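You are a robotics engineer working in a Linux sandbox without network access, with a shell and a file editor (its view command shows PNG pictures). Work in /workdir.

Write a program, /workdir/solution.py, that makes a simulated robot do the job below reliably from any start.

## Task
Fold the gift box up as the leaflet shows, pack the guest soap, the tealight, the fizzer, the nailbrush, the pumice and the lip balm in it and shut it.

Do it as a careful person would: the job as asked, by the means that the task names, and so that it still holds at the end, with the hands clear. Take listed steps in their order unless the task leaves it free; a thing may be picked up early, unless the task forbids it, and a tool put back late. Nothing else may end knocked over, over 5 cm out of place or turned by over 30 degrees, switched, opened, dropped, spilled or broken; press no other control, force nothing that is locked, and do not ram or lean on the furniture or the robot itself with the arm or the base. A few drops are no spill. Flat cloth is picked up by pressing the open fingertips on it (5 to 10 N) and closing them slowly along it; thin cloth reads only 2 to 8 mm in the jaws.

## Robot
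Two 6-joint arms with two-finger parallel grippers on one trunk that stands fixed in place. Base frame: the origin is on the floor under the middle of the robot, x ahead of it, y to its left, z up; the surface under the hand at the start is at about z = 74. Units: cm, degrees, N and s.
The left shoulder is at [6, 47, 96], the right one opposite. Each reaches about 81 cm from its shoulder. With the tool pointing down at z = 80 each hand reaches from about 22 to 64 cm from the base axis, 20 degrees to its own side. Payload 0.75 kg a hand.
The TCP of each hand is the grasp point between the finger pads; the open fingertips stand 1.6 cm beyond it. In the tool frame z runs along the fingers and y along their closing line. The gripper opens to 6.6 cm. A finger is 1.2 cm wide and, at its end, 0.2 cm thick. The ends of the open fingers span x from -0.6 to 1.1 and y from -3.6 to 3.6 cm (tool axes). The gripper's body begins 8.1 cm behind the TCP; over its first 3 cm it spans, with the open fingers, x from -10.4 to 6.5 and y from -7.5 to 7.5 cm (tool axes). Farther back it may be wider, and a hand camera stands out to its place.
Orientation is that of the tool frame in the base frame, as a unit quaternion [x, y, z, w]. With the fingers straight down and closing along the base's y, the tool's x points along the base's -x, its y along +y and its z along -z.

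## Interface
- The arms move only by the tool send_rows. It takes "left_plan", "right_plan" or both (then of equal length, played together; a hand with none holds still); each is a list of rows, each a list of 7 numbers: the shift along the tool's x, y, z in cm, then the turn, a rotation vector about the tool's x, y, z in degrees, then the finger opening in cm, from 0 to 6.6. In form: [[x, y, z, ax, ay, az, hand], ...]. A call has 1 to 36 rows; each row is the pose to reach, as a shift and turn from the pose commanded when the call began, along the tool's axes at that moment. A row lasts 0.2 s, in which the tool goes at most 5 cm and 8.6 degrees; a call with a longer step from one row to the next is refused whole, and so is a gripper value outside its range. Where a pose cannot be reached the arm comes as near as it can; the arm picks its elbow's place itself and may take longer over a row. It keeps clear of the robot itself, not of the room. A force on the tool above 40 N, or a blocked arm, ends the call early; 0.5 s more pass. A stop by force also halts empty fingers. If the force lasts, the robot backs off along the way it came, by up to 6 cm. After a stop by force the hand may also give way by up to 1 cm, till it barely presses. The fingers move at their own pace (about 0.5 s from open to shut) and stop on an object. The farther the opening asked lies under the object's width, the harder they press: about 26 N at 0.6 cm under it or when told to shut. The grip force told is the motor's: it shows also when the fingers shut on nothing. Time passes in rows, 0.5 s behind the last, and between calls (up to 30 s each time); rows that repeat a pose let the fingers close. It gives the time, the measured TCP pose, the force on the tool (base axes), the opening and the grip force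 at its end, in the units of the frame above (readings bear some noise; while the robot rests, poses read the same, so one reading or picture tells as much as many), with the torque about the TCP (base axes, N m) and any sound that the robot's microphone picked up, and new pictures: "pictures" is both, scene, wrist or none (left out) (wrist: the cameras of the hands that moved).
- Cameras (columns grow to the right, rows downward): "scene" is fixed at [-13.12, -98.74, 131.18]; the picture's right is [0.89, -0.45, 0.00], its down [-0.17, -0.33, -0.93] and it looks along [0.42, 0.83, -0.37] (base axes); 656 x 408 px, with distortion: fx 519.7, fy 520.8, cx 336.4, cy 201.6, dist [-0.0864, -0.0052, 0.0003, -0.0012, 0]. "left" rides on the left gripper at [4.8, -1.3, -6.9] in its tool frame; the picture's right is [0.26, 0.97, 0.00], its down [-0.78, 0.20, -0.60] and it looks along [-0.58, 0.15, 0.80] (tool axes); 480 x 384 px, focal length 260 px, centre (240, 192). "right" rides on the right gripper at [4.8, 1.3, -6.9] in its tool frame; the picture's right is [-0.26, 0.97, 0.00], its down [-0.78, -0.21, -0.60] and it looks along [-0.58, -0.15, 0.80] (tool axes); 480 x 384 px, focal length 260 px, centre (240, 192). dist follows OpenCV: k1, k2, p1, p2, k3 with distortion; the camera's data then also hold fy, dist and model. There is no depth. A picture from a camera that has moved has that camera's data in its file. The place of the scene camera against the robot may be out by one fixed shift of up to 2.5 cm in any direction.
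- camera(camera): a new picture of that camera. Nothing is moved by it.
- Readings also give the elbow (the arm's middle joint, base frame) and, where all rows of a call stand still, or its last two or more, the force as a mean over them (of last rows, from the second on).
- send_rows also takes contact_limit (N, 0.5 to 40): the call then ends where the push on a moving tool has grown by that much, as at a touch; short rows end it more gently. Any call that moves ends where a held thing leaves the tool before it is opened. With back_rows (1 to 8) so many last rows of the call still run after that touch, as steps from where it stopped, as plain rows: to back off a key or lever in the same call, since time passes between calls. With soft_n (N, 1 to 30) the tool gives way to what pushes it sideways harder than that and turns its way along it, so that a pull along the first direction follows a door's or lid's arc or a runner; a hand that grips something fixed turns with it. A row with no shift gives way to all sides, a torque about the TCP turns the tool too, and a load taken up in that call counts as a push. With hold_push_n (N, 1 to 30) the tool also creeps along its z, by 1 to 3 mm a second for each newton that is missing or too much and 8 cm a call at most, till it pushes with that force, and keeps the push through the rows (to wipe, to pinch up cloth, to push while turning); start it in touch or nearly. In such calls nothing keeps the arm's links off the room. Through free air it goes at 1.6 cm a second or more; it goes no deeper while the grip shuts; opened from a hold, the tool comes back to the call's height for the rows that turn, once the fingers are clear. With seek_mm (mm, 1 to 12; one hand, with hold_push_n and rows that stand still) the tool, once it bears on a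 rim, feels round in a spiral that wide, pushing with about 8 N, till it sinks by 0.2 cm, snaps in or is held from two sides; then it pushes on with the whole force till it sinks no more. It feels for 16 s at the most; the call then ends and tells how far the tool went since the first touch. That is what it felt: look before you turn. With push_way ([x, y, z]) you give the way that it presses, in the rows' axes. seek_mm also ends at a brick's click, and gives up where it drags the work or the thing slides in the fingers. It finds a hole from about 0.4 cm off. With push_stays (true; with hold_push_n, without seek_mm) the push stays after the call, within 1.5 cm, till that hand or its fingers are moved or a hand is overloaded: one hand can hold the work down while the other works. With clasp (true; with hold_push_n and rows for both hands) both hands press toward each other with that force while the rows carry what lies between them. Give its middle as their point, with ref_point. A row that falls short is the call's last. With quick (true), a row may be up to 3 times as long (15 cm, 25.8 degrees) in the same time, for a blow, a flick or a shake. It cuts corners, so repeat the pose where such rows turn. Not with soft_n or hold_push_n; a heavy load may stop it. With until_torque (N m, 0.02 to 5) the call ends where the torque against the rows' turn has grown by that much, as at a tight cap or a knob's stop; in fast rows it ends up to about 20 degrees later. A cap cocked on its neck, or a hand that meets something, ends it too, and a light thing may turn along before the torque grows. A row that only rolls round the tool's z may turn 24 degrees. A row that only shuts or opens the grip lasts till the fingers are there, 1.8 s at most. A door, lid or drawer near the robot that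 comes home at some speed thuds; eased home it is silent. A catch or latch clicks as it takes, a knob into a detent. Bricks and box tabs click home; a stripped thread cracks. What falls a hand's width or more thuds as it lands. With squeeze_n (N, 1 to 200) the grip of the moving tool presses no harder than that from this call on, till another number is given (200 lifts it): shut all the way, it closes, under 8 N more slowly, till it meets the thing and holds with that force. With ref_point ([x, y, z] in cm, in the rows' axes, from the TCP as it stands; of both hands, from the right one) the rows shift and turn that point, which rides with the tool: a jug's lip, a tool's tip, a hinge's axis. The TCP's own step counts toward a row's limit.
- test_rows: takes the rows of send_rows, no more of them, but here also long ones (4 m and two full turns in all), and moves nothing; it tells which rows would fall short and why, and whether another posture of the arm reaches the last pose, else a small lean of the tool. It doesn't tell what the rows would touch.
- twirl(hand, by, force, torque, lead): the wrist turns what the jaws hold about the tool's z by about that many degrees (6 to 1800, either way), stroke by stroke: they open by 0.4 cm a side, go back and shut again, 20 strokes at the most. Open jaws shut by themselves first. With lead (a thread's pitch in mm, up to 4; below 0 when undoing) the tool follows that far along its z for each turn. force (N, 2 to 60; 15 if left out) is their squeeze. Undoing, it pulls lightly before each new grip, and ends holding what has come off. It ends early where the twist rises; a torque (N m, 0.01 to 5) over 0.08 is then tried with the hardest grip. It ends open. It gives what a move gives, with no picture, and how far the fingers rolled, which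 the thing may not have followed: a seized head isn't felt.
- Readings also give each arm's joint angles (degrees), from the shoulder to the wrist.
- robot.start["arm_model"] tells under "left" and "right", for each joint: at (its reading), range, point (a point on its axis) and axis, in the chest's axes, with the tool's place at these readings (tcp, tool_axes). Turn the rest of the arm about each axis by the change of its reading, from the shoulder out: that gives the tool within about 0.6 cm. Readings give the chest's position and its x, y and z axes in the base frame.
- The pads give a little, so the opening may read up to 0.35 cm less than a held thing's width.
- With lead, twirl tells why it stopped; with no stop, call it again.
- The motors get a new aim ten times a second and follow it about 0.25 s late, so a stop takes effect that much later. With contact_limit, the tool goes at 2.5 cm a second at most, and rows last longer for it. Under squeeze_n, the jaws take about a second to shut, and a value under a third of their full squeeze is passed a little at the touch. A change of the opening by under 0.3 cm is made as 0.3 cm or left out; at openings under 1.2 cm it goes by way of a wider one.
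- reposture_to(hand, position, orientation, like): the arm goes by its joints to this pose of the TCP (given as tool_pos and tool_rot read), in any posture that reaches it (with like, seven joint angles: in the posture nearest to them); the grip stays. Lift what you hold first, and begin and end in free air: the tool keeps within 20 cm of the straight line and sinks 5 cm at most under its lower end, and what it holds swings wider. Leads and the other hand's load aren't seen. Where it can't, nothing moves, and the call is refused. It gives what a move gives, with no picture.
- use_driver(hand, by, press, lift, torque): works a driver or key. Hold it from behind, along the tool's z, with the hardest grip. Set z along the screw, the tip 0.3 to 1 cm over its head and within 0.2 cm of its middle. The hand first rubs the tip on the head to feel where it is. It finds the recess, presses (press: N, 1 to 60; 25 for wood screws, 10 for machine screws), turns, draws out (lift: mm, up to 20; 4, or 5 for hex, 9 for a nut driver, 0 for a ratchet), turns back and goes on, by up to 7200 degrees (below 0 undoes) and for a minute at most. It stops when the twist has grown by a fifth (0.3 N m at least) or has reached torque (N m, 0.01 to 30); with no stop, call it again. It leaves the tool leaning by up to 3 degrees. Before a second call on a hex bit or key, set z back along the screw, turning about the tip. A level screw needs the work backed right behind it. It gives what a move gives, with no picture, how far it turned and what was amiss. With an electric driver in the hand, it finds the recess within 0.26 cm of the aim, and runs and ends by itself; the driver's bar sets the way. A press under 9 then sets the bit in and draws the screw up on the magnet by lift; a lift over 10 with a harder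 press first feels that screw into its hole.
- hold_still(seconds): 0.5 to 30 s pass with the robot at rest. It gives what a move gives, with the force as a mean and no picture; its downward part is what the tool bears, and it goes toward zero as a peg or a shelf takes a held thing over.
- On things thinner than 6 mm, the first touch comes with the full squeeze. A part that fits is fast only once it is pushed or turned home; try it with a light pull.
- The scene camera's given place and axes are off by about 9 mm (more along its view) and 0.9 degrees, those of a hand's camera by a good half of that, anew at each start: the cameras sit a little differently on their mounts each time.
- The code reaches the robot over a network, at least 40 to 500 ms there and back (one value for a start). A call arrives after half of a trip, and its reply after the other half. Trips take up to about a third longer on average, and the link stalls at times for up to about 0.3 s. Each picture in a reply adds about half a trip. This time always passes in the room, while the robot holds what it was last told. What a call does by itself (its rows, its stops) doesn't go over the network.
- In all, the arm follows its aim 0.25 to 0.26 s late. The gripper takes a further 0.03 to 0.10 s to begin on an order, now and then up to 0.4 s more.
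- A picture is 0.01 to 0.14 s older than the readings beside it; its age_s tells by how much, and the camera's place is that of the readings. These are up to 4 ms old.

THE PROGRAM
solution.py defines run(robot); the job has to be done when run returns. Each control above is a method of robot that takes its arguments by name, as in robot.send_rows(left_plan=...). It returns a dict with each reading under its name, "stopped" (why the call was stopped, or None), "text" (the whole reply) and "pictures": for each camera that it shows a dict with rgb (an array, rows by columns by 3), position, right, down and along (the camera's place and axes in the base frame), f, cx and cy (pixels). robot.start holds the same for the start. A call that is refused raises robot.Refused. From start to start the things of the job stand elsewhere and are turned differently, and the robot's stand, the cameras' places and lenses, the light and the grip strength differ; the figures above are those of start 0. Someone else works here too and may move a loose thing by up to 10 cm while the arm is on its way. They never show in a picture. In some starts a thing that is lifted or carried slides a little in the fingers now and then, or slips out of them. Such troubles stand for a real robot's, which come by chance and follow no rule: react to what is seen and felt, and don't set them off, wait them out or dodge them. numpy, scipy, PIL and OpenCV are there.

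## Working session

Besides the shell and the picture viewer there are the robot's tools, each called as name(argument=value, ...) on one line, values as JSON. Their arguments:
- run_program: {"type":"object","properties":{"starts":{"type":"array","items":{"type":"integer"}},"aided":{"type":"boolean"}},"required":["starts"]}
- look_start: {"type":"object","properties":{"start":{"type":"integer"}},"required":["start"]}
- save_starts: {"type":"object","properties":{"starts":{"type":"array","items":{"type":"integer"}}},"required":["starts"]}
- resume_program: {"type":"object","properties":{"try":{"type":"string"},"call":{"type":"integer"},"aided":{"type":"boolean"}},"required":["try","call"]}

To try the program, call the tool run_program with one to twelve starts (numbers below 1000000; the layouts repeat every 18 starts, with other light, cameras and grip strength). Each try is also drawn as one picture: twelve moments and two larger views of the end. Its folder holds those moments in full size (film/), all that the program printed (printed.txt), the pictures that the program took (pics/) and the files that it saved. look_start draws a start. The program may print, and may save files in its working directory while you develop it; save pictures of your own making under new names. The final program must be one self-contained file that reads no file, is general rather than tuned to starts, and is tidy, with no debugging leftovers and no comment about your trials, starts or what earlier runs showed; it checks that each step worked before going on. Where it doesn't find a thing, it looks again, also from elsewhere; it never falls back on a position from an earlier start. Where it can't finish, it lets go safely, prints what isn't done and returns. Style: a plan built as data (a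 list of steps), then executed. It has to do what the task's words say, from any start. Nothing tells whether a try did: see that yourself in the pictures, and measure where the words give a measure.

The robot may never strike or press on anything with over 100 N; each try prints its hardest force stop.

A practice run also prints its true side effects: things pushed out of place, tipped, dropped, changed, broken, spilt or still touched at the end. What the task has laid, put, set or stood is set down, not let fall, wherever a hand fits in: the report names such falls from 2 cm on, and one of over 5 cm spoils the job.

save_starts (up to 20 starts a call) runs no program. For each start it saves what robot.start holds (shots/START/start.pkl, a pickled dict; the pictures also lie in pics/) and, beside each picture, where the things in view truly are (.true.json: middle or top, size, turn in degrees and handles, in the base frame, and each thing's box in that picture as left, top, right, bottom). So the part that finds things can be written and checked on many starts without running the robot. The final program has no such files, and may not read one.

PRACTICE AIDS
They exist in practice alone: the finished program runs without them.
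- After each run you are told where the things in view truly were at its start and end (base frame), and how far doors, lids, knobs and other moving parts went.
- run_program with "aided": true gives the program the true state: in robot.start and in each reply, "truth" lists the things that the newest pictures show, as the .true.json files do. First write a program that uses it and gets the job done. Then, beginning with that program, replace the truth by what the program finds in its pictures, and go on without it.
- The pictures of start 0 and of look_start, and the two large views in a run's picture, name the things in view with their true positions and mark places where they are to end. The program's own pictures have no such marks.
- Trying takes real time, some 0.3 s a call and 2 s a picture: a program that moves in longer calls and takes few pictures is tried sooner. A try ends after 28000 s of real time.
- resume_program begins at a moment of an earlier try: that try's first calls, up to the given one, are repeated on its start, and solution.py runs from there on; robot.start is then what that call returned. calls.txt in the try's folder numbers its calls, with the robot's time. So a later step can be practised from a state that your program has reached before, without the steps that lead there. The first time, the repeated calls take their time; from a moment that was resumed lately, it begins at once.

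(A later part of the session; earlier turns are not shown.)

```bash
cd /workdir; cat src/d_box.py src/i_folds.py
```

```text
# ---------------------------------------------------------------- the box

CARD = 0.3


class Panel:
    """A piece of the flat blank in the box's own axes, x across the box and y toward the lid.
    The first two corners are the ends of the crease that joins it to its parent."""

    def __init__(self, parent, *corners):
        self.parent = parent
        self.corners = np.array([(x, y, CARD / 2) for x, y in corners])
        self.crease = self.corners[:2].mean(0)
        along = np.abs(unit(self.corners[1] - self.corners[0]))
        out = unit((self.corners[2] - self.crease) * (1 - along))
        self.axes = np.column_stack([out, along, UP])
        self.length, self.half, _ = ((self.corners - self.crease) @ self.axes).max(0)

    def edges(self):
        """The ends of each edge and the way out of the panel there."""
        for a, b in zip(self.corners, np.roll(self.corners, -1, 0)):
            normal = unit(np.cross(b - a, UP))
            yield a, b, normal * np.sign(normal @ (a - self.corners.mean(0)))


def whole(parent, *corners):
    """A panel across the box's middle, from its corners on one side."""
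    first, *others = corners
    return Panel(parent, (-first[0], first[1]), *corners, *((-x, y) for x, y in reversed(others)))


def pair(name, parent, *corners):
    """A panel on each side of the box, from its corners on the right."""
    return {side + " " + name: Panel(parent.replace("its", side), *((sign * x, y) for x, y in corners))
            for side, sign in (("right", 1), ("left", -1))}


PANELS = {"base": whole(None, (9.15, -7.4), (9.15, 7.42)),
          "front wall": whole("base", (9.15, -7.4), (9.15, -12.11)),
          "wall top": whole("front wall", (8.82, -12.11), (8.8, -12.77)),
          "inner wall": whole("wall top", (8.8, -12.77), (8.64, -17.4)),
          **pair("tab", "inner wall", (3.4, -17.4), (6.4, -17.4), (6.4, -17.7), (3.4, -17.7)),
          **pair("side", "base", (9.15, -7.07), (9.15, 7.07), (13.89, 7.07), (13.89, -7.07)),
          **pair("front ear", "its side", (9.35, -7.07), (13.7, -7.07), (13.7, -11), (12.8, -12.99), (9.35, -12.99)),
          **pair("back ear", "its side", (9.35, 7.07), (13.7, 7.07), (13.7, 10.4), (12.7, 12.35), (9.35, 12.35)),
          "back wall": whole("base", (9.15, 7.42), (9.15, 12.11)),
          "lid": whole("back wall", (8.72, 12.11), (8.72, 25.9)),
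          **pair("wing", "lid", (8.72, 12.4), (8.72, 25.22), (12.62, 23.62), (12.62, 16.85), (11.65, 15.03),
                 (10.68, 13.72), (9.6, 12.87)),
          "flap": whole("lid", (8.2, 25.9), (7.12, 29.8))}


def family(panel):
    """A panel and all that hang on it."""
    return [panel] + [name for child in PANELS if PANELS[child].parent == panel for name in family(child)]


def rolled(wall, fold):
    """The angles of the front's three creases, when its inner half is folded so far over."""
    top = min(max(fold / 2, fold - 14), 90)
    return {"front wall": wall, "wall top": top, "inner wall": fold - top}


def hinged(shift, rot, name, angle):
    """A shift and turn, with a turn about a panel's crease on the flat blank put before them."""
    panel = PANELS[name]
    bend = turn(angle * vec(panel.axes[1, 0], -panel.axes[0, 0], 0))
    return shift + rot @ (panel.crease - bend @ panel.crease), rot @ bend


class Box:
    """Where the box lies (x, y and turn), how far each crease is bent, and how far it is tipped back:
    from 0, on its base, to 1, with its lid flat on the table."""

    def __init__(self, place, angles=None, tip=0.0):
        self.place = np.array(place, float)
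        self.angles = dict.fromkeys(PANELS, 0.0) | (angles or {})
        self.tip = tip
        self.slope = self.angles["back wall"] + self.angles["lid"]
        base = self.origin, self.axes = vec(place[0], place[1], TABLE), rot_z(place[2])
        if tip:
            back = min(tip * self.slope, self.angles["back wall"])
            base = hinged(*hinged(*base, "lid", back - tip * self.slope), "back wall", -back)
        self.carried = {"base": base}

    def bent(self, angles):
        return Box(self.place, self.angles | angles, self.tip)

    def at(self, place):
        return Box(place, self.angles, self.tip)

    def tipped(self, tip):
        return Box(self.place, self.angles, tip)

    def point(self, x, y, z=0.0):
        return self.origin + self.way(x, y, z)

    def way(self, x, y, z=0.0):
        return self.axes @ (x, y, z)

    def carry(self, name):
        """The shift and turn that take a panel's points on the flat blank to where they are now."""
        if name not in self.carried:
            self.carried[name] = hinged(*self.carry(PANELS[name].parent), name, self.angles[name])
        return self.carried[name]

    def frame(self, name):
        """The middle of a panel's crease, and its axes: out from the crease, along it, and off its inner face."""
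        shift, rot = self.carry(name)
        return shift + rot @ PANELS[name].crease, rot @ PANELS[name].axes

    def on(self, name, out, along=0.0, off=0.0):
        crease, axes = self.frame(name)
        return crease + axes @ (out, along, off)

    def corners(self, name):
        shift, rot = self.carry(name)
        return shift + PANELS[name].corners @ rot.T

    def blocks(self, without=()):
        """The panels as blocks: middle, axes and half size."""
        return [(self.on(name, panel.length / 2), self.frame(name)[1], vec(panel.length / 2, panel.half, CARD / 2))
                for name, panel in PANELS.items() if name not in without and "tab" not in name]


# ---------------------------------------------------------------- the hands' shape and what is in their way

ROBOT_BODY = [(vec(0, 0, 76), np.eye(3), vec(19.7, 70, 9)), (vec(0, 0, 100), np.eye(3), vec(12, 35, 40))]


def finger_points(opening):
    """Points on the edges of the fingers, from the middle of the fingertips, and the room that each wants."""
    points = [(x, side * (opening / 2 + y), -d, 0.09 * d - 0.12)
              for side in (1, -1) for d in (0, 0.6, 1.2, 1.9, 2.7, 3.6, 4.6, 5.7, 7)
              for x in (-0.47 - 0.35 * d, 0.47 + 0.21 * d) for y in (0, min(0.26 + 0.41 * d, 2.2))]
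    return np.array(points)


def hand_balls(opening):
    """Balls that fill the hand: middle and radius. The first eight are the fingers."""
    fingers = [(-0.07 * d, side * (opening / 2 + 0.6 * r), -d, r) for d, r in ((1, 0.8), (3, 1.4), (5.5, 2), (8, 2.2))
               for side in (1, -1)]
    rail = [(-0.4, y, -11.2, 2.3) for y in (-5.6, -2.8, 0, 2.8, 5.6)]
    return np.array(fingers + rail + [(-8.4, 0, -11, 3), (-4.5, 0, -12.5, 2.5), (4.4, 0, -9.3, 2.6),
                                      (0, 0, -14.5, 3.7), (0, 0, -18, 3.5), (0, 0, -21.6, 3.5)])


def placed(shape, tips, rots):
    """A shape's points at one or many poses of the fingertips."""
    return np.asarray(tips)[..., None, :] + shape[:, :3] @ np.swapaxes(rots, -1, -2)


def distance(points, blocks):
    """How far each point is from the nearest block."""
    flat = points.reshape(-1, 3)
    nearest = np.full(len(flat), np.inf)
    for middle, axes, half in blocks:
        x, y, z = np.abs(axes.T @ flat.T - (middle @ axes)[:, None]) - half[:, None]
        outside = np.sqrt(np.maximum(x, 0) ** 2 + np.maximum(y, 0) ** 2 + np.maximum(z, 0) ** 2)
        nearest = np.minimum(nearest, outside + np.minimum(np.maximum(np.maximum(x, y), z), 0))
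    return nearest.reshape(points.shape[:-1])


def room(tips, rots, opening, blocks, for_fingers=None):
    """The room that the hand has at each pose: that of its fingers beyond what they want, and that of its body."""
    fingers, body = finger_points(opening), hand_balls(opening)[8:]
    points, balls = placed(fingers, tips, rots), placed(body, tips, rots)
    fine = np.minimum(distance(points, blocks if for_fingers is None else for_fingers), points[..., 2] - TABLE)
    rough = np.minimum(distance(balls, blocks + ROBOT_BODY), balls[..., 2] - TABLE)
    return (fine - fingers[:, 3]).min(-1), (rough - body[:, 3]).min(-1)


def arm_balls(arm):
    """Balls that fill an arm's hand and forearm as it stands."""
    shape = hand_balls(arm.opening)
    forearm = np.linspace(*arm.nominal(arm.joints)[2:], 9)
    return np.vstack([np.column_stack([placed(shape, *arm.pose()), shape[:, 3]]),
                      np.column_stack([forearm, np.full(len(forearm), 3.2)])])


def apart(tips, rots, opening, other):
    """The gap between a hand at each pose and the other arm as it stands."""
    mine, theirs = hand_balls(opening), arm_balls(other)
    gaps = cdist(placed(mine, tips, rots).reshape(-1, 3), theirs[:, :3]) - theirs[:, 3]
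    return (gaps.min(1).reshape(len(tips), -1) - mine[:, 3]).min(1)


# ---------------------------------------------------------------- the strokes that fold the box

def torque(panel, angle, rest=0.0):
    """What a crease resists with at an angle, in N cm; up to where it was bent before, it is a spring."""
    rest = max(rest, 0.0)
    before = 13 + rest / 0.6
    return (PANELS[panel].half * np.interp(max(angle, before), (13, 90, 160), (3.2, 3.5, 5.6))
            * np.clip((angle - rest) / (before - rest), 0.05, 1))


def bearing(box, point, rise, force, states):
    """The touches of a hold: open fingers above a point shut and press on it, clear of the box in some states."""
    return [Touch(point + rise * UP, box, opening=WIDE_OPEN), Touch(point + rise * UP, box),
            *(Touch(point + 0.7 * UP, state) for state in (*states, box)),
            Touch(point, box, -5 * UP), Touch(point, box, -force * UP)]


def holding(box, x, y, force, states=()):
    """Shut fingers that press the card to the table."""
    return Stroke(bearing(box, box.point(x, y, CARD), 8, force, states), pointers((20, 30, 38)))


def pinning(box, x, y, force):
    """Shut fingers that press the raised lid down to the table; the box tips back after it."""
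    def at(tip, away, press=0.0, opening=0.0):
        state = box.tipped(tip)
        normal = state.frame("lid")[1][:, 2]
        return Touch(state.on("lid", y - PANELS["lid"].crease[1], x, CARD / 2 + away), state, -press * normal, -normal,
                     opening, turn(0.6 * (1 - tip) * box.slope * box.way(1, 0)))

    first = at(0, 3)
    first = first._replace(point=first.point + 5 * UP)
    touches = [first._replace(opening=WIDE_OPEN), first, at(0, 1.5), at(0.25, 0.7), at(0.5, 0.7), at(0.75, 0.7), at(1, 0.7)]
    return Stroke([*touches, at(1, 0, 5), at(1, 0, force)], pointers((10, 20, 30, 38)))


def sliding(box, place):
    """Shut fingers press on the middle of the flat blank and draw it over the table."""
    end = box.at(place)
    begin, stop = box.point(0, 5, CARD), end.point(0, 5, CARD)
    pull = 2.5 * unit(stop - begin) - 7 * UP
    return Stroke([*bearing(box, begin, 8, 7, ())[:3], Touch(begin, box, -7 * UP),
                   Touch(begin, box, pull), Touch(stop, end, pull), Touch(stop, end, -7 * UP),
                   Touch(stop + 0.7 * UP, end), Touch(stop + 7 * UP, end)], pointers((20, 30, 38)))


def carrying(box, side, place):
    """The fingers take a standing side and lead the box over the table."""
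    def at(share, opening, out=2.4):
        spin = share * wrap(place[2] - box.place[2])
        state = box.at((*(box.place + share * (place - box.place))[:2], box.place[2] + spin))
        return Touch(state.on(side, 2.4) + (out - 2.4) * UP, state, opening=opening, pitch=rot_z(spin))

    touches = [at(0, WIDE_OPEN, 9), at(0, 3, 8), at(0, 3), *(at(share, 0.01) for share in np.linspace(0, 1, 5)), at(1, 3), at(1, 3, 8)]
    return Stroke(touches, ramps(box.way(1, 0), (0,), spins=range(-40, 41, 5)), NONE, (side,))


def prying(box, panel, along, hinge, push, overhang):
    """A finger slides up to a flat panel's edge, sinks its pad below it, pushes on it, lifts it and lets it down.
    Where the edge hangs over that of the table, the finger sinks without being pressed."""
    length, away = PANELS[panel].length, 1.3
    out = box.bent({hinge: 0, panel: 0}).frame(panel)[1][:, 0]
    edge = box.on(panel, length, along, -CARD / 2) * (1, 1, 0) + TABLE * UP
    lever = (edge - box.frame(hinge)[0]) @ out
    down, sink = (5, 5) if overhang else (2, 20)
    long = hinge == "back wall"

    def at(a):
        state = box.bent({hinge: box.angles[hinge] + a})
        return Touch(edge + state.on(panel, length, along) - box.on(panel, length, along), state,
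                     (torque(hinge, a) / lever + 4 - down - push * sin(a)) * UP - push * out,
                     pitch=turn(min(1.5 * a, 15) * np.cross(UP, out)))

    touches = [Touch(edge + away * out + (10 if long else 6) * UP, box), Touch(edge + away * out + UP, box),
               Touch(edge + away * out, box, -6 * UP), Touch(edge + 0.6 * out, box, -(down + 1) * UP - 4 * out),
               *(Touch(edge, box, -force * UP - push * out) for force in (down, sink, down))]
    if long:
        touches += map(at, (4, 10, 18, 28, 38, 48))
        touches += [touch._replace(point=touch.point - 1.2 * UP, force=NONE) for touch in map(at, (38, 26))]
        touches.append(touches[-1]._replace(point=touches[-1].point + 4 * out))
    else:
        touches += map(at, (4, 8, 12, 17, 24, 32))
        touches += [touches[-1]._replace(force=NONE), Touch(touches[-1].point + (away + 1.2) * out, box),
                    Touch(edge + (away + 0.2) * out + 2 * UP, box)]
    touches = [touch._replace(opening=WIDE_OPEN) for touch in touches]
    return Stroke(touches, ramps(-out, (5,)), -out, (panel,))


def bending(box, panel, along, under, angle):
    """A finger gets so far under a panel's raised edge, carries it up and over, and goes back."""
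    length, begin = PANELS[panel].length, box.angles[panel]
    out = box.bent({panel: 0}).frame(panel)[1][:, 0]

    def at(a, share=1.0):
        state = box.bent({panel: a})
        normal = state.frame(panel)[1][:, 2]
        if a < 90:
            point = state.on(panel, length, along, -CARD / 2)
            return Touch(point - UP * min(under, point[2] - TABLE - 0.1), state, share * torque(panel, a, begin) / length * normal)
        return Touch(state.on(panel, length - under, along, -CARD / 2), state,
                     share * torque(panel, a, begin) / (length - under + 0.3) * normal, normal)

    first = at(min(begin, 89), 0).point
    start = [Touch(first + 1.5 * out + 6 * UP, box), Touch(first + 1.5 * out, box), Touch(first, box, -5 * out)]
    over = [at(a) for a in (30, 45, 60, 75) if a > begin + 5] + [at(a) for a in np.linspace(90, angle, 5)]
    back = [at(angle - 25, 0.5), at(angle - 50, 0.2), at(angle - 80, 0), at(angle - 100, 0)]
    back.append(back[-1]._replace(point=back[-1].point + 5 * UP))
    touches = [touch._replace(opening=WIDE_OPEN) for touch in start + over + back]
    return Stroke(touches, ramps(-out, (8, 14, 20, 28), (0, -12, 12)), -out, (panel,))


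def sweeping(box, ear, angle):
    """Shut fingers push an ear round its upright crease, low and far out so that its side stays, and go back."""
    side, radius = PANELS[ear].parent, PANELS[ear].length - 1.3

    def at(a, away=0.0, push=1.0):
        state = box.bent({ear: a})
        crease, axes = state.frame(ear)
        point = crease + radius * axes[:, 0] - (CARD / 2 + away) * axes[:, 2]
        return Touch(point - 0.9 * UP, state, push * torque(ear, a, begin) / radius * axes[:, 2], axes[:, 2], span=1.8)

    begin = box.angles[ear]
    first, last = at(begin, 1.5, 0), at(angle - 85, 0.8, 0)
    touches = [at(a) for a in np.linspace(begin + 5, angle, 8)] + [at(angle - 25, 0, 0.5), at(angle - 50, 0, 0), last]
    touches = [first._replace(point=first.point + 6 * UP), first, *touches]
    done = box.bent({ear: 90, side: 90})
    inward, end = done.frame(side)[1][:, 2], np.sign(PANELS[ear].crease[1]) * 6.3
    for along, off, force in ((1.7 * end, 2, 0), (end, 2, 0), (end, CARD / 2, 4), (end, 2, 0)):
        touches.append(Touch(done.on(side, 3.2, along, -off), done, force * inward, inward, span=1.8))
    touches.append(touches[-1]._replace(point=touches[-1].point + 5 * UP))
    return Stroke(touches, pointers((30, 38, 45), -box.bent({ear: 0}).frame(ear)[1][:, 0], 15), UP, (ear, side))


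def rolling(box, ease=0.0):
    """One finger raises the front wall and turns the inner wall over, while the other bears inward on the front wall;
    then they pinch the two together. A wall that is half rolled already is taken between the fingers instead.
    The front wall leans out a little, and by the ease more, while the inner wall passes over the ears."""
    out = box.way(0, -1)
    under, rest = box.point(0, -17.3, 0.3), box.angles["wall top"] + box.angles["inner wall"]

    def tilted(angle):
        return turn(angle * np.cross(UP, out))

    def round_wall(wall, away, back=0.0):
        now = box.bent({"front wall": wall})
        outer = now.on("front wall", 3, 0, -CARD / 2 - away)
        return Touch(outer + tilted(40) @ (back * UP - WIDE_OPEN * out), now, opening=WIDE_OPEN, pitch=tilted(40))

    if rest > 45:
        begin = box.angles["front wall"]
        touches = [*(round_wall(begin, 0.85, back) for back in (9, 4, 0)),
                   *(round_wall(wall, 0) for wall in np.linspace(begin, 88, 4))]
    else:
        touches = [Touch(under + 1.5 * out + 6 * UP, box, pitch=tilted(40)),
                   Touch(under + 1.5 * out, box, pitch=tilted(40)), Touch(under, box, -2 * out, pitch=tilted(40))]
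        for wall, opening in ((25, 0), (40, 1.5), (55, 3.0), (72, 4.5)):
            now = box.bent(rolled(wall, 13))
            touches.append(Touch(now.on("inner wall", 4.63, 0, -CARD / 2) - 1.6 * UP, now,
                                 3.3 * now.frame("inner wall")[1][:, 2], -UP, opening, tilted(40)))
    folds = (30, 90, 40), (50, 88, 40), (70, 86, 35), (90, 86, 25), (110, 87, 10), (128, 89, 0), (143, 90, 0)
    for fold, wall, tilt in folds[sum(int(rest > passed) for passed in (45, 55)):]:
        now = box.bent(rolled(wall - ease * (60 < fold < 120), fold))
        lever = np.interp(fold, (30, 110, 143), (3.3, 3.4, 4.4))
        normal, point = now.frame("inner wall")[1][:, 2], now.on("inner wall", lever, 0, -CARD / 2)
        force = 24 / lever * normal * torque("inner wall", fold, rest) / torque("inner wall", fold)
        opening = (((now.on("front wall", 4, 0, -CARD / 2) - point) @ out) / cos(tilt)
                   + np.interp(fold, (30, 50, 110), (2, 1.2, 0)))
        if fold > 90:
            force = force * UP - (3 if fold < 120 else 5) * out
        touches.append(Touch(point, now, force, normal, opening, tilted(tilt)))
    for opening, press in ((3.3, 7), (2.5, 2), (1.8, 0), (1.2, 0)):
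        touches.append(Touch(box.point(0, opening - 7.55, CARD), now, -press * UP - 4 * out, opening=opening))
    return Stroke(touches, ramps(out, (0,), spins=range(-30, 31, 5)), out, ("front wall", "wall top", "inner wall"))


def astride(box, height, opening, down=0.0, out=0.0, tilt=0.0):
    """The fingers on both sides of the doubled front wall; with a tilt the inner one is the higher."""
    return Touch(box.point(0, opening / 2 - 7.15, height), box, box.way(0, -out, -down), opening=opening,
                 pitch=turn(box.way(tilt, 0)))


def on_front(box, height, force=0.0):
    """Shut fingers on the front wall's top, or above it."""
    return Touch(box.point(0, -6.85, 5.1 + height), box, -force * UP)


def on_lid(box, wall, lid, reach, force, away=0.0):
    """Shut fingers that press on the lid's outer face."""
    state = box.bent({"back wall": wall, "lid": lid})
    normal = state.frame("lid")[1][:, 2]
    return Touch(state.on("lid", reach, 0, -CARD / 2 - away), state, force * normal, normal)


def on_flap(box, lid, flap, away=0.0):
    """Shut fingers with the flap's end on their back, where it can slide."""
    state, rest, length = box.bent({"back wall": 90, "lid": lid, "flap": flap}), box.angles["flap"], PANELS["flap"].length
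    end = state.on("flap", length, 0, -CARD / 2)
    below = min(np.interp(flap, (rest, 100), (0.8, 1.6)), end[2] - TABLE - 5.1)
    return Touch(end + box.way(0, 0.35 * below - away, 0.3 * away - below), state,
                 (not away) * torque("flap", flap, rest) / length * box.way(0, 0.95, 0.3), box.way(0, 1))


def under_lid(box, wall, lid, force, away=0.0):
    """Shut fingers with the lid's end on their back, or that of its flap while it is flat."""
    state, end = box.bent({"back wall": wall, "lid": lid}), "flap" if box.angles["flap"] < 40 else "lid"
    point = state.on(end, PANELS[end].length, 0, -CARD / 2) + box.way(0, away - 1, -2.3)
    return Touch(np.maximum(point, (-np.inf, -np.inf, TABLE + 0.1)), state, force * state.frame("lid")[1][:, 2])


def uprighting(box):
    """The way up from where the lid rests: under its end and down its face, till the back wall stands."""
    wall, lid = box.angles["back wall"], box.angles["lid"]
    first = under_lid(box, wall, lid, 0, 3.5) if wall + lid < 60 else on_lid(box, wall, lid, 11.5, 0, 2)
    touches = [first._replace(point=first.point + box.way(0, 2, 8)), first]
    touches += [under_lid(box, wall, lid, 0)] if wall + lid < 35 else []
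    touches += [under_lid(box, slope - lid - 4, lid + 4, 1.5) for slope in (28, 40, 54) if slope > wall + lid + 4]
    touches += [on_lid(box, slope - lid - 6, lid + 6, reach, force)
                for slope, reach, force in ((68, 11.5, 2), (78, 9, 2.5), (86, 7, 3)) if slope > wall + lid + 6]
    return touches + [on_lid(box, 90, lid + 10, 5, 4), on_lid(box, 90, max(lid + 14, 25), 4.5, 6)]


def raising(box):
    """Shut fingers raise the lid till the back wall stands, and let it sink back."""
    touches = uprighting(box)
    touches += [on_lid(box, 75, 8, 7, 1), on_lid(box, 62, 6, 11.5, 0), under_lid(box, 42, 5, 0, 3)]
    touches.append(touches[-1]._replace(point=touches[-1].point + box.way(0, 2, 8)))
    return Stroke(touches, pointers((46, 52, 58), box.way(0, -1), 30), UP, ("lid", "flap"))


def steadying(box, x, force, states):
    """Shut fingers that press on the front wall's top from outside."""
    return Stroke(bearing(box, box.point(x, -7.25, 5.0), 5, force, states), pointers((32, 38, 44), box.way(0, 1), 45))


def lowering(box):
    """Shut fingers push the lid from behind till the back wall stands and the lid is half way down."""
    wall, lid = box.angles["back wall"], box.angles["lid"]
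    if lid < 25:
        return uprighting(box) + [on_lid(box, 90, angle, reach, force)
                                  for angle, reach, force in ((35, 6, 5), (43, 8, 4), (47, 9.3, 3.5))]
    first, end = on_lid(box, wall, lid, 3, 0, 2), max(lid + 4, 47)
    return [first._replace(point=first.point + box.way(0, 2, 6)), first,
            *(on_lid(box, wall + share * (90 - wall), lid + share * (end - lid), 3, 5 * share)
              for share in np.linspace(0, 1, 5)), on_lid(box, 90, end, 6, 4), on_lid(box, 90, end, 9.3, 3.5)]


def tucking(box, fold):
    """Touches on the lid and on its flap: the flap is folded back so far, and both go down till it is at the wall."""
    begin, rest = box.angles["lid"], box.angles["flap"]
    states = [(begin, flap, 0.5) for flap in np.linspace(rest, fold, 6)[1:]]
    states += [(lid, fold, 0.75) for lid in (60, 65, 70) if lid > begin + 2]
    pairs = []
    for lid, flap, share in states:
        tuck = on_flap(box, lid, flap)
        moment = np.cross(tuck.force, tuck.point - tuck.box.frame("lid")[0]) @ box.way(1, 0)
        pairs.append((pressing(box, lid, share * (torque("lid", lid) + moment) / 9), tuck))
    return pairs


def leaving(box):
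    """Touches on the lid, which goes on down, and of the fingers that draw back from its flap."""
    return [(pressing(box, lid, 8.5), Touch(box.point(0, y, z), box, box.way(0, push), box.way(0, 1)))
            for lid, y, z, push in ((73, -5.2, 5.1, 7), (75, -5.3, 5.1, 7), (76, -5.7, 5.2, 6), (78, -6.1, 5.4, 5),
                                    (80, -6.6, 5.7, 3), (82, -7.4, 6.2, 0), (84, -9, 7.5, 0))]


def pressing(box, lid, force, away=0.0):
    return on_lid(box, 90, lid, 9, force, away)


def patting(box):
    """Shut fingers press the lid home, lightly, so that their tips do not catch in the card."""
    touches = [pressing(box, 93, force, away) for force, away in ((0, 6), (0, 2.5), (3.5, 0), (0, 1), (0, 6))]
    return Stroke(touches, pointers((38, 46, 54)), UP, ("lid", "flap", "back wall"))


def shutting(box):
    touches = lowering(box) + [pressing(box, 60, 8), pressing(box, 77, 8)] + patting(box).touches[2:]
    return Stroke(touches, pointers((46, 52, 58), box.way(0, -1), 30), UP, ("lid", "flap", "back wall"))


def handling(box, point, turns, opening):
    """The fingers come down on both sides of a point of a floor."""
    return Stroke([Touch(point + rise * UP, box, opening=opening) for rise in (8.5, 3, 0.35)], turns, NONE, (), 0.5, 14)
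```

```bash
cd /workdir; cat src/j_work.py
```

```text
# ---------------------------------------------------------------- moving among the things on the table

HOME = vec(25, -5, 90, 0, 80, 0)
MOST_FORCE = 38
MOST_HOLD = 35
ROCKED = {"back wall": 4.5, "lid": 3.0}
UNCHARTED = vec(72, 0, 88), np.eye(3), vec(14, 40, 14)


class Bench:
    """Both hands at the box: what is known of the table, and the moves that all steps are made of."""

    def __init__(self, hands):
        self.hands = hands
        self.box = None
        self.doubts = dict.fromkeys(PANELS, 0.0)
        self.edge = 38.0
        self.leaflet = UNCHARTED
        self.wares = {}
        self.packed = {}
        self.holder = None
        self.depth = dict.fromkeys(hands.arms, 0.0)
        self.turned, self.tried = None, []

    def things(self, without=None):
        """What stands on the table beside the box, as blocks."""
        return [self.leaflet] + [WARES[name].block(place) for name, place in self.wares.items() if name != without]

    def blocks(self, spare=0.0):
        return [(middle, axes, half + spare) for middle, axes, half in self.box.blocks() + self.things()]

    # ------------------------------------------------------------ through free air

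    def leg(self, arm, begin, end, opening, blocks, want=1.5):
        """A course with some room between two postures, with the shoulder raised as far as it has to be, or None."""
        times = np.linspace(0, 1, 17)
        for lift in (0, 5, 12, 22, 32):
            course = begin + np.outer(times, end - begin) - np.outer(lift * np.sin(np.pi * times), (0, 1, 0, 0, 0, 0))
            tips, rots = map(np.array, zip(*map(arm.pose, course)))
            free = np.min([*room(tips, rots, opening, blocks), apart(tips, rots, opening, self.hands.other(arm))], 0)
            if np.all(free > np.minimum(want, np.minimum(free[0] + 4 * times, free[-1] + 4 - 4 * times)) - 0.05):
                return course

    def route(self, arm, q, opening, spare, want=1.5):
        """Rows that take an arm through free air to these readings, or None; the fingers move in the middle of the way."""
        blocks = self.blocks(spare)

        def ways_out(joints, gap):
            """Courses that lead from a posture into freer air."""
            yield [joints[None]]
            tip, rot = arm.pose(joints)
            for way in (6 * UP, -7 * rot[:, 2], 6 * UP - 8 * rot[:, 2], 14 * UP, 16 * UP - 12 * rot[:, 2],
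                        vec(6, 0, 12), vec(8, -8 * arm.sign, 8), vec(-5, -8 * arm.sign, 14)):
                there, margin = arm.reach(tip + way, rot)
                first = self.leg(arm, joints, there, gap, blocks, want) if margin > 0 else None
                if first is not None:
                    yield [first]
                    second = self.leg(arm, there, np.append(HOME[:5], there[5]), gap, blocks)
                    if second is not None:
                        yield [first, second]

        ends = [], []
        for options in zip_longest(ways_out(arm.aim, arm.opening), ways_out(q, opening)):
            for side, option in enumerate(options):
                if option is None:
                    continue
                ends[side].append(option)
                for out, back in product(*([option] if k == side else ends[k] for k in (0, 1))):
                    middle = self.leg(arm, out[-1][-1], back[-1][-1], max(opening, arm.opening), blocks)
                    if middle is not None:
                        parts = ([(course, arm.opening) for course in out] + [(middle, opening)]
                                 + [(course[::-1], opening) for course in back[::-1]])
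                        return [row for course, gap in parts if len(course) > 1
                                for row in self.hands.follow(arm, course, gap)]
        return self.route(arm, q, opening, spare, want - 0.7) if want > 0.5 else None

    def play(self, plans, rest=0, **options):
        if not self.hands.play(plans, rest, **options):
            raise Failed(self.hands.reply["stopped"] or "a hand fell short of its path")

    def travel(self, arm, q, opening, spare=0.0, picture=False):
        """Take an arm to these readings; the other one makes way unless it holds the box."""
        if self.holder and self.holder[0] is arm:
            self.let_go()
        self.hands.anchor(arm)
        rows, other = self.route(arm, q, opening, spare), self.hands.other(arm)
        if rows is None and not self.holder:
            self.hands.anchor(other)
            self.play({other: self.route(other, np.append(HOME[:5], other.aim[5]), other.opening, spare)})
            rows = self.route(arm, q, opening, spare)
        if rows is None:
            raise Failed("the %s hand finds no free way" % arm.name)
        self.play({arm: rows}, 2 * picture, pictures="wrist" if picture else None)

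    def park(self, arm):
        if np.abs(arm.aim - HOME)[:5].max() > 1:
            self.travel(arm, np.append(HOME[:5], arm.aim[5]), arm.opening)

    def withdraw(self, arm):
        """Open the fingers on what they hold and lift the hand out, the way that has the most room."""
        wanted = min(arm.gap + 1, WIDE_OPEN) if self.packed else WIDE_OPEN
        opening = max(arm.opening, wanted if arm.gap > 0.12 else 0)
        tip, rot = arm.pose()
        options = [(sum(min(room(tip + share * way, rot, opening, self.blocks())) for share in (0.3, 0.6, 1)), k, way)
                   for k, way in enumerate((6 * UP, -6 * rot[:, 2], 4 * UP - 3 * rot[:, 2], *(4 * UP + 3 * np.cross(UP, w)
                                            for w in (rot[:, 0], -rot[:, 0], rot[:, 1], -rot[:, 1]))))
                   if arm.reach(tip + way, rot)[1] > 0]
        arm.steady = False
        if options and min(room(tip, rot, opening, self.blocks())) < 3:
            self.hands.move(arm, [(tip, rot, opening)] * 3 + [(tip + max(options)[2], rot)], 5, squeeze_n=200)

    def recover(self):
        """Bring both hands into free air, the holding one last."""
        arms = sorted(self.hands.arms, key=lambda arm: arm.steady)
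        if self.holder and self.box.tip:
            with suppress(Failed, self.hands.robot.Refused):
                self.withdraw(self.hands.other(self.holder[0]))
                self.let_go()
            self.box = self.box.tipped(0)
        self.holder, self.depth = None, dict.fromkeys(arms, 0.0)
        for move, arm in product((self.withdraw, self.park), arms):
            with suppress(Failed, self.hands.robot.Refused):
                move(arm)

    # ------------------------------------------------------------ keeping the box in sight

    def expect(self, angles, doubt):
        self.box = self.box.bent(angles)
        self.doubts |= dict.fromkeys(angles, doubt)

    def glance(self, arm, search=False):
        """Follow the box in the picture that an arm's camera has now. Says whether it fits."""
        view = self.hands.view(arm)
        box, doubts, share = track(view, self.box, self.doubts, 0.7)
        if share < 0.5 and search:
            place = match_box(view.card_map(), self.box, view.camera[0], 13, 45)
            box, doubts, share = track(view, self.box.at(place), self.doubts, 1.2)
        if share >= 0.5:
            self.box, self.doubts = box, {name: doubt and max(doubt, 2.0) for name, doubt in doubts.items()}
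        return share >= 0.5

    def look(self, *panels, busy=None):
        """Look at the box, from elsewhere if need be, till it is made out and the angles of some panels are known."""
        arms = [arm for arm in self.hands.arms if arm is not busy and not arm.steady]
        used = []
        for _ in range(4):
            targets = np.concatenate([self.box.corners(name) for name in ("base", *panels)])
            options = []
            for arm in arms:
                q, eyes, seen = vantages(arm, self.hands.other(arm), targets, self.blocks(), (25, 32, 39))
                worth = seen.mean(1) - 0.002 * np.abs(q - arm.aim).max(1)
                for name in panels:
                    sight = self.box.on(name, PANELS[name].length) - eyes
                    worth += 15 * np.abs(sight @ self.box.frame(name)[1][:, 0]) / np.sum(sight ** 2, 1) / len(panels)
                for eye in used:
                    worth -= np.exp(-np.linalg.norm(eyes - eye, axis=1) / 10)
                options += [(worth.max(), arm, q[worth.argmax()], eyes[worth.argmax()])] if len(q) else []
            if not options:
                break
            _, arm, q, eye = max(options, key=lambda option: option[0])
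            used.append(eye)
            self.travel(arm, q, WIDE_OPEN, picture=True)
            if self.glance(arm, search=True) and all(self.doubts[name] < 5 for name in panels):
                return
        raise Failed("the box is not made out")

    def arrive(self, arm, stroke, turn_of_hand):
        """Take a hand to the start of a stroke, and make sure that the box still lies where it did."""
        planned = self.box.place
        self.enter(arm, stroke, turn_of_hand, picture=True)
        if not self.glance(arm):
            self.look()
            self.check_place(planned)
            if not self.holder:
                self.park(self.hands.other(arm))
            self.enter(arm, stroke, turn_of_hand)
        self.check_place(planned)

    def check_place(self, planned):
        if np.linalg.norm(wrap(self.box.place - planned) / (1.5, 1.5, 8)) > 1:
            raise Failed("the box has moved")

    def scout(self, arm, targets, count, ranges):
        """Views from which an arm's camera covers some points of the table."""
        q, _, seen = vantages(arm, self.hands.other(arm), targets, self.blocks(), ranges)
        wanted = np.ones(len(targets))
        for _ in range(min(count, len(q))):
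            k = (seen @ wanted / len(targets) - 0.0006 * np.abs(q - arm.aim).max(1)).argmax()
            self.travel(arm, q[k], WIDE_OPEN, picture=True)
            wanted[seen[k]] *= 0.2
            seen[np.abs(q - q[k]).max(1) < 25] = False
            yield self.hands.view(arm)

    # ------------------------------------------------------------ in touch

    def aim(self, arm, stroke, turn_of_hand, touch):
        tip, rot = stroke.pose(touch, turn_of_hand)
        return *arm.pressing(tip + self.depth[arm] * UP, rot, touch.force), touch.opening

    def run(self, arm, stroke, turn_of_hand, touches, speed=5.0, rest=1, **options):
        """Play touches of a stroke, while the holding hand leans against their level push."""
        plans = {arm: []}
        for touch in touches:
            rows = self.hands.line(arm, [self.aim(arm, stroke, turn_of_hand, touch)], speed, (plans[arm] or [None])[-1])
            plans[arm] += rows
            if self.holder and self.holder[0] is not arm:
                other, hold, held = self.holder
                press = hold.touches[-1]
                press = press._replace(force=press.force - touch.force * (0.6, 0.6, 0))
                begin = plans[other][-1][0] if plans.setdefault(other, []) else other.aim
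                end = other.reach(*self.aim(other, hold, held, press)[:2])[0]
                plans[other] += [(begin + (end - begin) * (k + 1) / len(rows), other.opening) for k in range(len(rows))]
        self.play({mover: rows for mover, rows in plans.items()
                   if mover is arm or max(np.abs(q - mover.aim).max() for q, _ in rows) > 0.15}, rest, **options)

    def miss(self, arm, stroke, touch):
        """How far the fingertip is from where a touch wants it."""
        tip, rot = arm.pose()
        return tip - self.depth[arm] * UP - stroke.pose(touch, touch.pitch.T @ rot)[0]

    def steps_to(self, arm, stroke, turn_of_hand, touch):
        """Touches that lead to one in steps so short that the robot is not stopped if the fingertip cannot follow."""
        shares = np.linspace(0, 1, 11)
        for _ in range(4):
            step = self.aim(arm, stroke, turn_of_hand, touch)[0] - arm.goal[0]
            forces = np.outer(shares, np.linalg.solve(arm.softness(), step)) - arm.force
            share = shares[np.linalg.norm(forces, axis=1) < MOST_FORCE].max(initial=0)
            if share:
                yield touch._replace(point=touch.point - (1 - share) * step)
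            if share in (0, 1):
                return

    def drive(self, arm, stroke, turn_of_hand, touches):
        """Play touches one by one and adapt the push so that the fingertip keeps up."""
        extra = 0.0
        for k, touch in enumerate(touches + touches[-1:] * 7):
            for part in self.steps_to(arm, stroke, turn_of_hand, touch.harder(extra)):
                self.run(arm, stroke, turn_of_hand, [part], 6.0, 0)
            way = unit(touch.force)
            lag = -self.miss(arm, stroke, touch) @ way
            extra = np.clip(extra + 0.6 * lag / (way @ arm.softness() @ way), -0.7 * np.linalg.norm(touch.force), 14)
            if k >= len(touches) - 1 and lag < 0.25:
                break

    def run_both(self, workers, pairs):
        """Play pairs of touches with both arms, each with its stroke and its hand's turn."""
        plans = {arm: [(arm.aim, 0)] for arm, _, _ in workers}
        for pair in pairs:
            for (arm, stroke, turn_of_hand), touch in zip(workers, pair):
                end = arm.reach(*self.aim(arm, stroke, turn_of_hand, touch)[:2])[0]
                plans[arm] += [(q, 0) for q in np.linspace(plans[arm][-1][0], end, 4)[1:]]
        self.play(plans, 1)

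    def enter(self, arm, stroke, turn_of_hand, **options):
        first = stroke.touches[0]
        self.travel(arm, arm.reach(*stroke.pose(first, turn_of_hand))[0], first.opening, **options)

    def put_hold(self, arm, hold, turn_of_hand):
        """Press on the box where it now lies, as hard as the hold asks or as the force reading leaves room for."""
        shift = self.box.point(0, 0) - hold.touches[0].box.point(0, 0)
        *touches, press = (touch._replace(point=touch.point + shift) for touch in hold.touches)
        self.holder, self.box = (arm, hold._replace(touches=[*touches, press]), turn_of_hand), self.box.tipped(press.box.tip)
        self.run(arm, hold, turn_of_hand, touches[1:2] + touches[1:-1], 6 if self.box.tip else 10)
        self.run(arm, hold, turn_of_hand, [touches[-1], press.harder(-8)], 3)
        press = press.harder(np.clip((MOST_HOLD - np.linalg.norm(arm.force)) / 1.25, 3, 8) - 8)
        self.run(arm, hold, turn_of_hand, [press], 3)
        self.holder[1].touches[-1], arm.steady, arm.drag = press, True, np.zeros(6)
        self.run(arm, hold, turn_of_hand, [press], rest=0)
        self.doubts |= ROCKED if self.box.tip else {}

    def let_go(self):
        """The holding hand leaves the box."""
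        self.depth = dict.fromkeys(self.hands.arms, 0.0)
        if self.holder:
            (arm, hold, turn_of_hand), tipped = self.holder, self.box.tip
            self.park(self.hands.other(arm))
            arm.steady, self.holder, self.box = False, None, self.box.tipped(0)
            self.run(arm, hold, turn_of_hand, hold.touches[-2:0:-1], 6 if tipped else 8, 0)
            if tipped:
                self.doubts |= ROCKED
                self.look()

    # ------------------------------------------------------------ bringing the box to where the hands can work

    def can_go(self, place):
        """Whether the box stays on the table and off the other things, at a place and on its way there."""
        rim = (edge_points(self.box, np.arange(0, len(EDGE_POINTS), 4))[0] - self.box.point(0, 0))
        step = vec(*(place - self.box.place)[:2], wrap(place[2] - self.box.place[2]))
        gaps = [distance(rim @ rot_z(share * step[2]).T + self.box.point(0, 0) + share * step * (1, 1, 0),
                         self.things()).min() for share in np.linspace(0, 1, 7)]
        return place[0] > self.edge + 6.5 and min(gaps) >= min(gaps[0], 1.0)

    def ferry(self, place):
        """The best worth, arm, stroke and turn of the hand with which the box is taken to a place."""
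        sides = [side for side in ("right side", "left side") if self.box.angles[side] > 75]
        options = [(0.0, None, None, None)]
        for arm, stroke in product(self.hands.arms, [carrying(self.box, side, place) for side in sides]
                                   or [sliding(self.box, place)]):
            turns, worth = rank(arm, stroke, self.things())
            options += [(worth[0], arm, stroke, turns[0])] if len(turns) else []
        return max(options, key=lambda option: option[0])

    def station(self, worth_at, liked):
        """A place that the box can be taken to, near a liked one, that is worth more than the present one, or None.
        The liked one is given for a lid toward the robot's right."""
        here, flat = self.box.place, max(self.box.angles["right side"], self.box.angles["left side"]) <= 75
        places = np.array(list(product(np.arange(34, 52, 1.5), np.arange(-15, 16, 2.5), np.arange(140, 221, 10.0))))
        costs = np.linalg.norm((places - liked) / (2, 5, 12), axis=1)
        if cos(here[2]) > 0:
            places = places * (1, -1, -1) + (0, 0, 180)
        if flat:
            costs[np.abs(wrap(places[:, 2] - here[2])) > np.abs(wrap(places[:, 2] - here[2])).min()] = np.inf
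            places[:, 2] = here[2]
        costs += 0.3 * np.linalg.norm(wrap(places - here) / (2, 5, 12), axis=1)
        costs[np.linalg.norm(wrap(places - here) / (1, 1, 5), axis=1) < 1] = np.inf
        best, tried = (worth_at(self.box) + 0.03, None), 0
        while best[0] < 0.33 and tried < 40 and np.isfinite(costs.min()):
            place = places[costs.argmin()]
            costs[costs.argmin()] = np.inf
            if self.can_go(place):
                tried += 1
                worth = worth_at(self.box.at(place))
                if worth > best[0] and self.ferry(place)[0] > 0.1:
                    best = worth, place
                costs += (0.8 if worth < 0.1 else 0.2) * np.exp(-np.sum((wrap(places - place) / (2, 5, 12)) ** 2, 1))
        return best[1]

    def shift(self, place):
        _, arm, stroke, turn_of_hand = self.ferry(place)
        self.park(self.hands.other(arm))
        self.arrive(arm, stroke, turn_of_hand)
        touches = stroke.touches[1:]
        self.run(arm, stroke, turn_of_hand, touches[:1], 8, 1)
        self.run(arm, stroke, turn_of_hand, touches[1:2], 8, 0)
        self.run(arm, stroke, turn_of_hand, touches[2:3], 3, 3)
        begin = arm.pose()[0]
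        try:
            self.run(arm, stroke, turn_of_hand, touches[3:-2], 4, 2)
        finally:
            done = np.linalg.norm(arm.pose()[0] - begin) / (np.linalg.norm(touches[-3].point - touches[2].point) + 1e-6)
            self.box = self.box.at(place if done > 0.8 else self.box.place + done * wrap(place - self.box.place))
        self.run(arm, stroke, turn_of_hand, touches[-2:-1], 3, 2)
        self.run(arm, stroke, turn_of_hand, touches[-1:], 8, 0)
        self.look()

    def settle(self, worth_at, liked):
        """Leave the box where it is if the place is worth enough, else take it to a better one."""
        self.let_go()
        for enough in (0.25, 0.15, 0.1):
            place = None if worth_at(self.box) >= enough else self.station(worth_at, liked)
            if place is None:
                return
            self.shift(place)

    def prepare(self, make, liked):
        """Bring the box to where the stroke and a hold that make gives can be done, put the hold on and bring the
        working hand to its start. Gives that arm and its turn, which is unlike those that failed at this step."""
        @cache
        def shared(box):
            work, holds = make(box)
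            if work is None:
                return 0, None
            fresh = np.ones(len(work.turns), bool)
            for failed in self.tried:
                fresh &= np.einsum("nij,ij->n", work.turns, rot_z(box.place[2]) @ failed) < 1 + 2 * cos(12)
            work = work._replace(turns=work.turns[fresh])
            holds = [hold for hold in holds if hold.touches[-1].point[0] > self.edge + 1]
            return *cast(self.hands.arms, work, holds, self.things()), work

        self.settle(lambda box: shared(box)[0], liked)
        if shared(self.box)[1] is None:
            self.tried = []
            raise Failed("no way is found for the hands")
        _, arm, turn_of_hand, held, hold, work = shared(self.box)
        other = self.hands.other(arm)
        self.turned = rot_z(-self.box.place[2]) @ turn_of_hand
        self.park(arm)
        self.arrive(other, hold, held)
        self.put_hold(other, hold, held)
        self.arrive(arm, work, turn_of_hand)
        return arm, turn_of_hand
```

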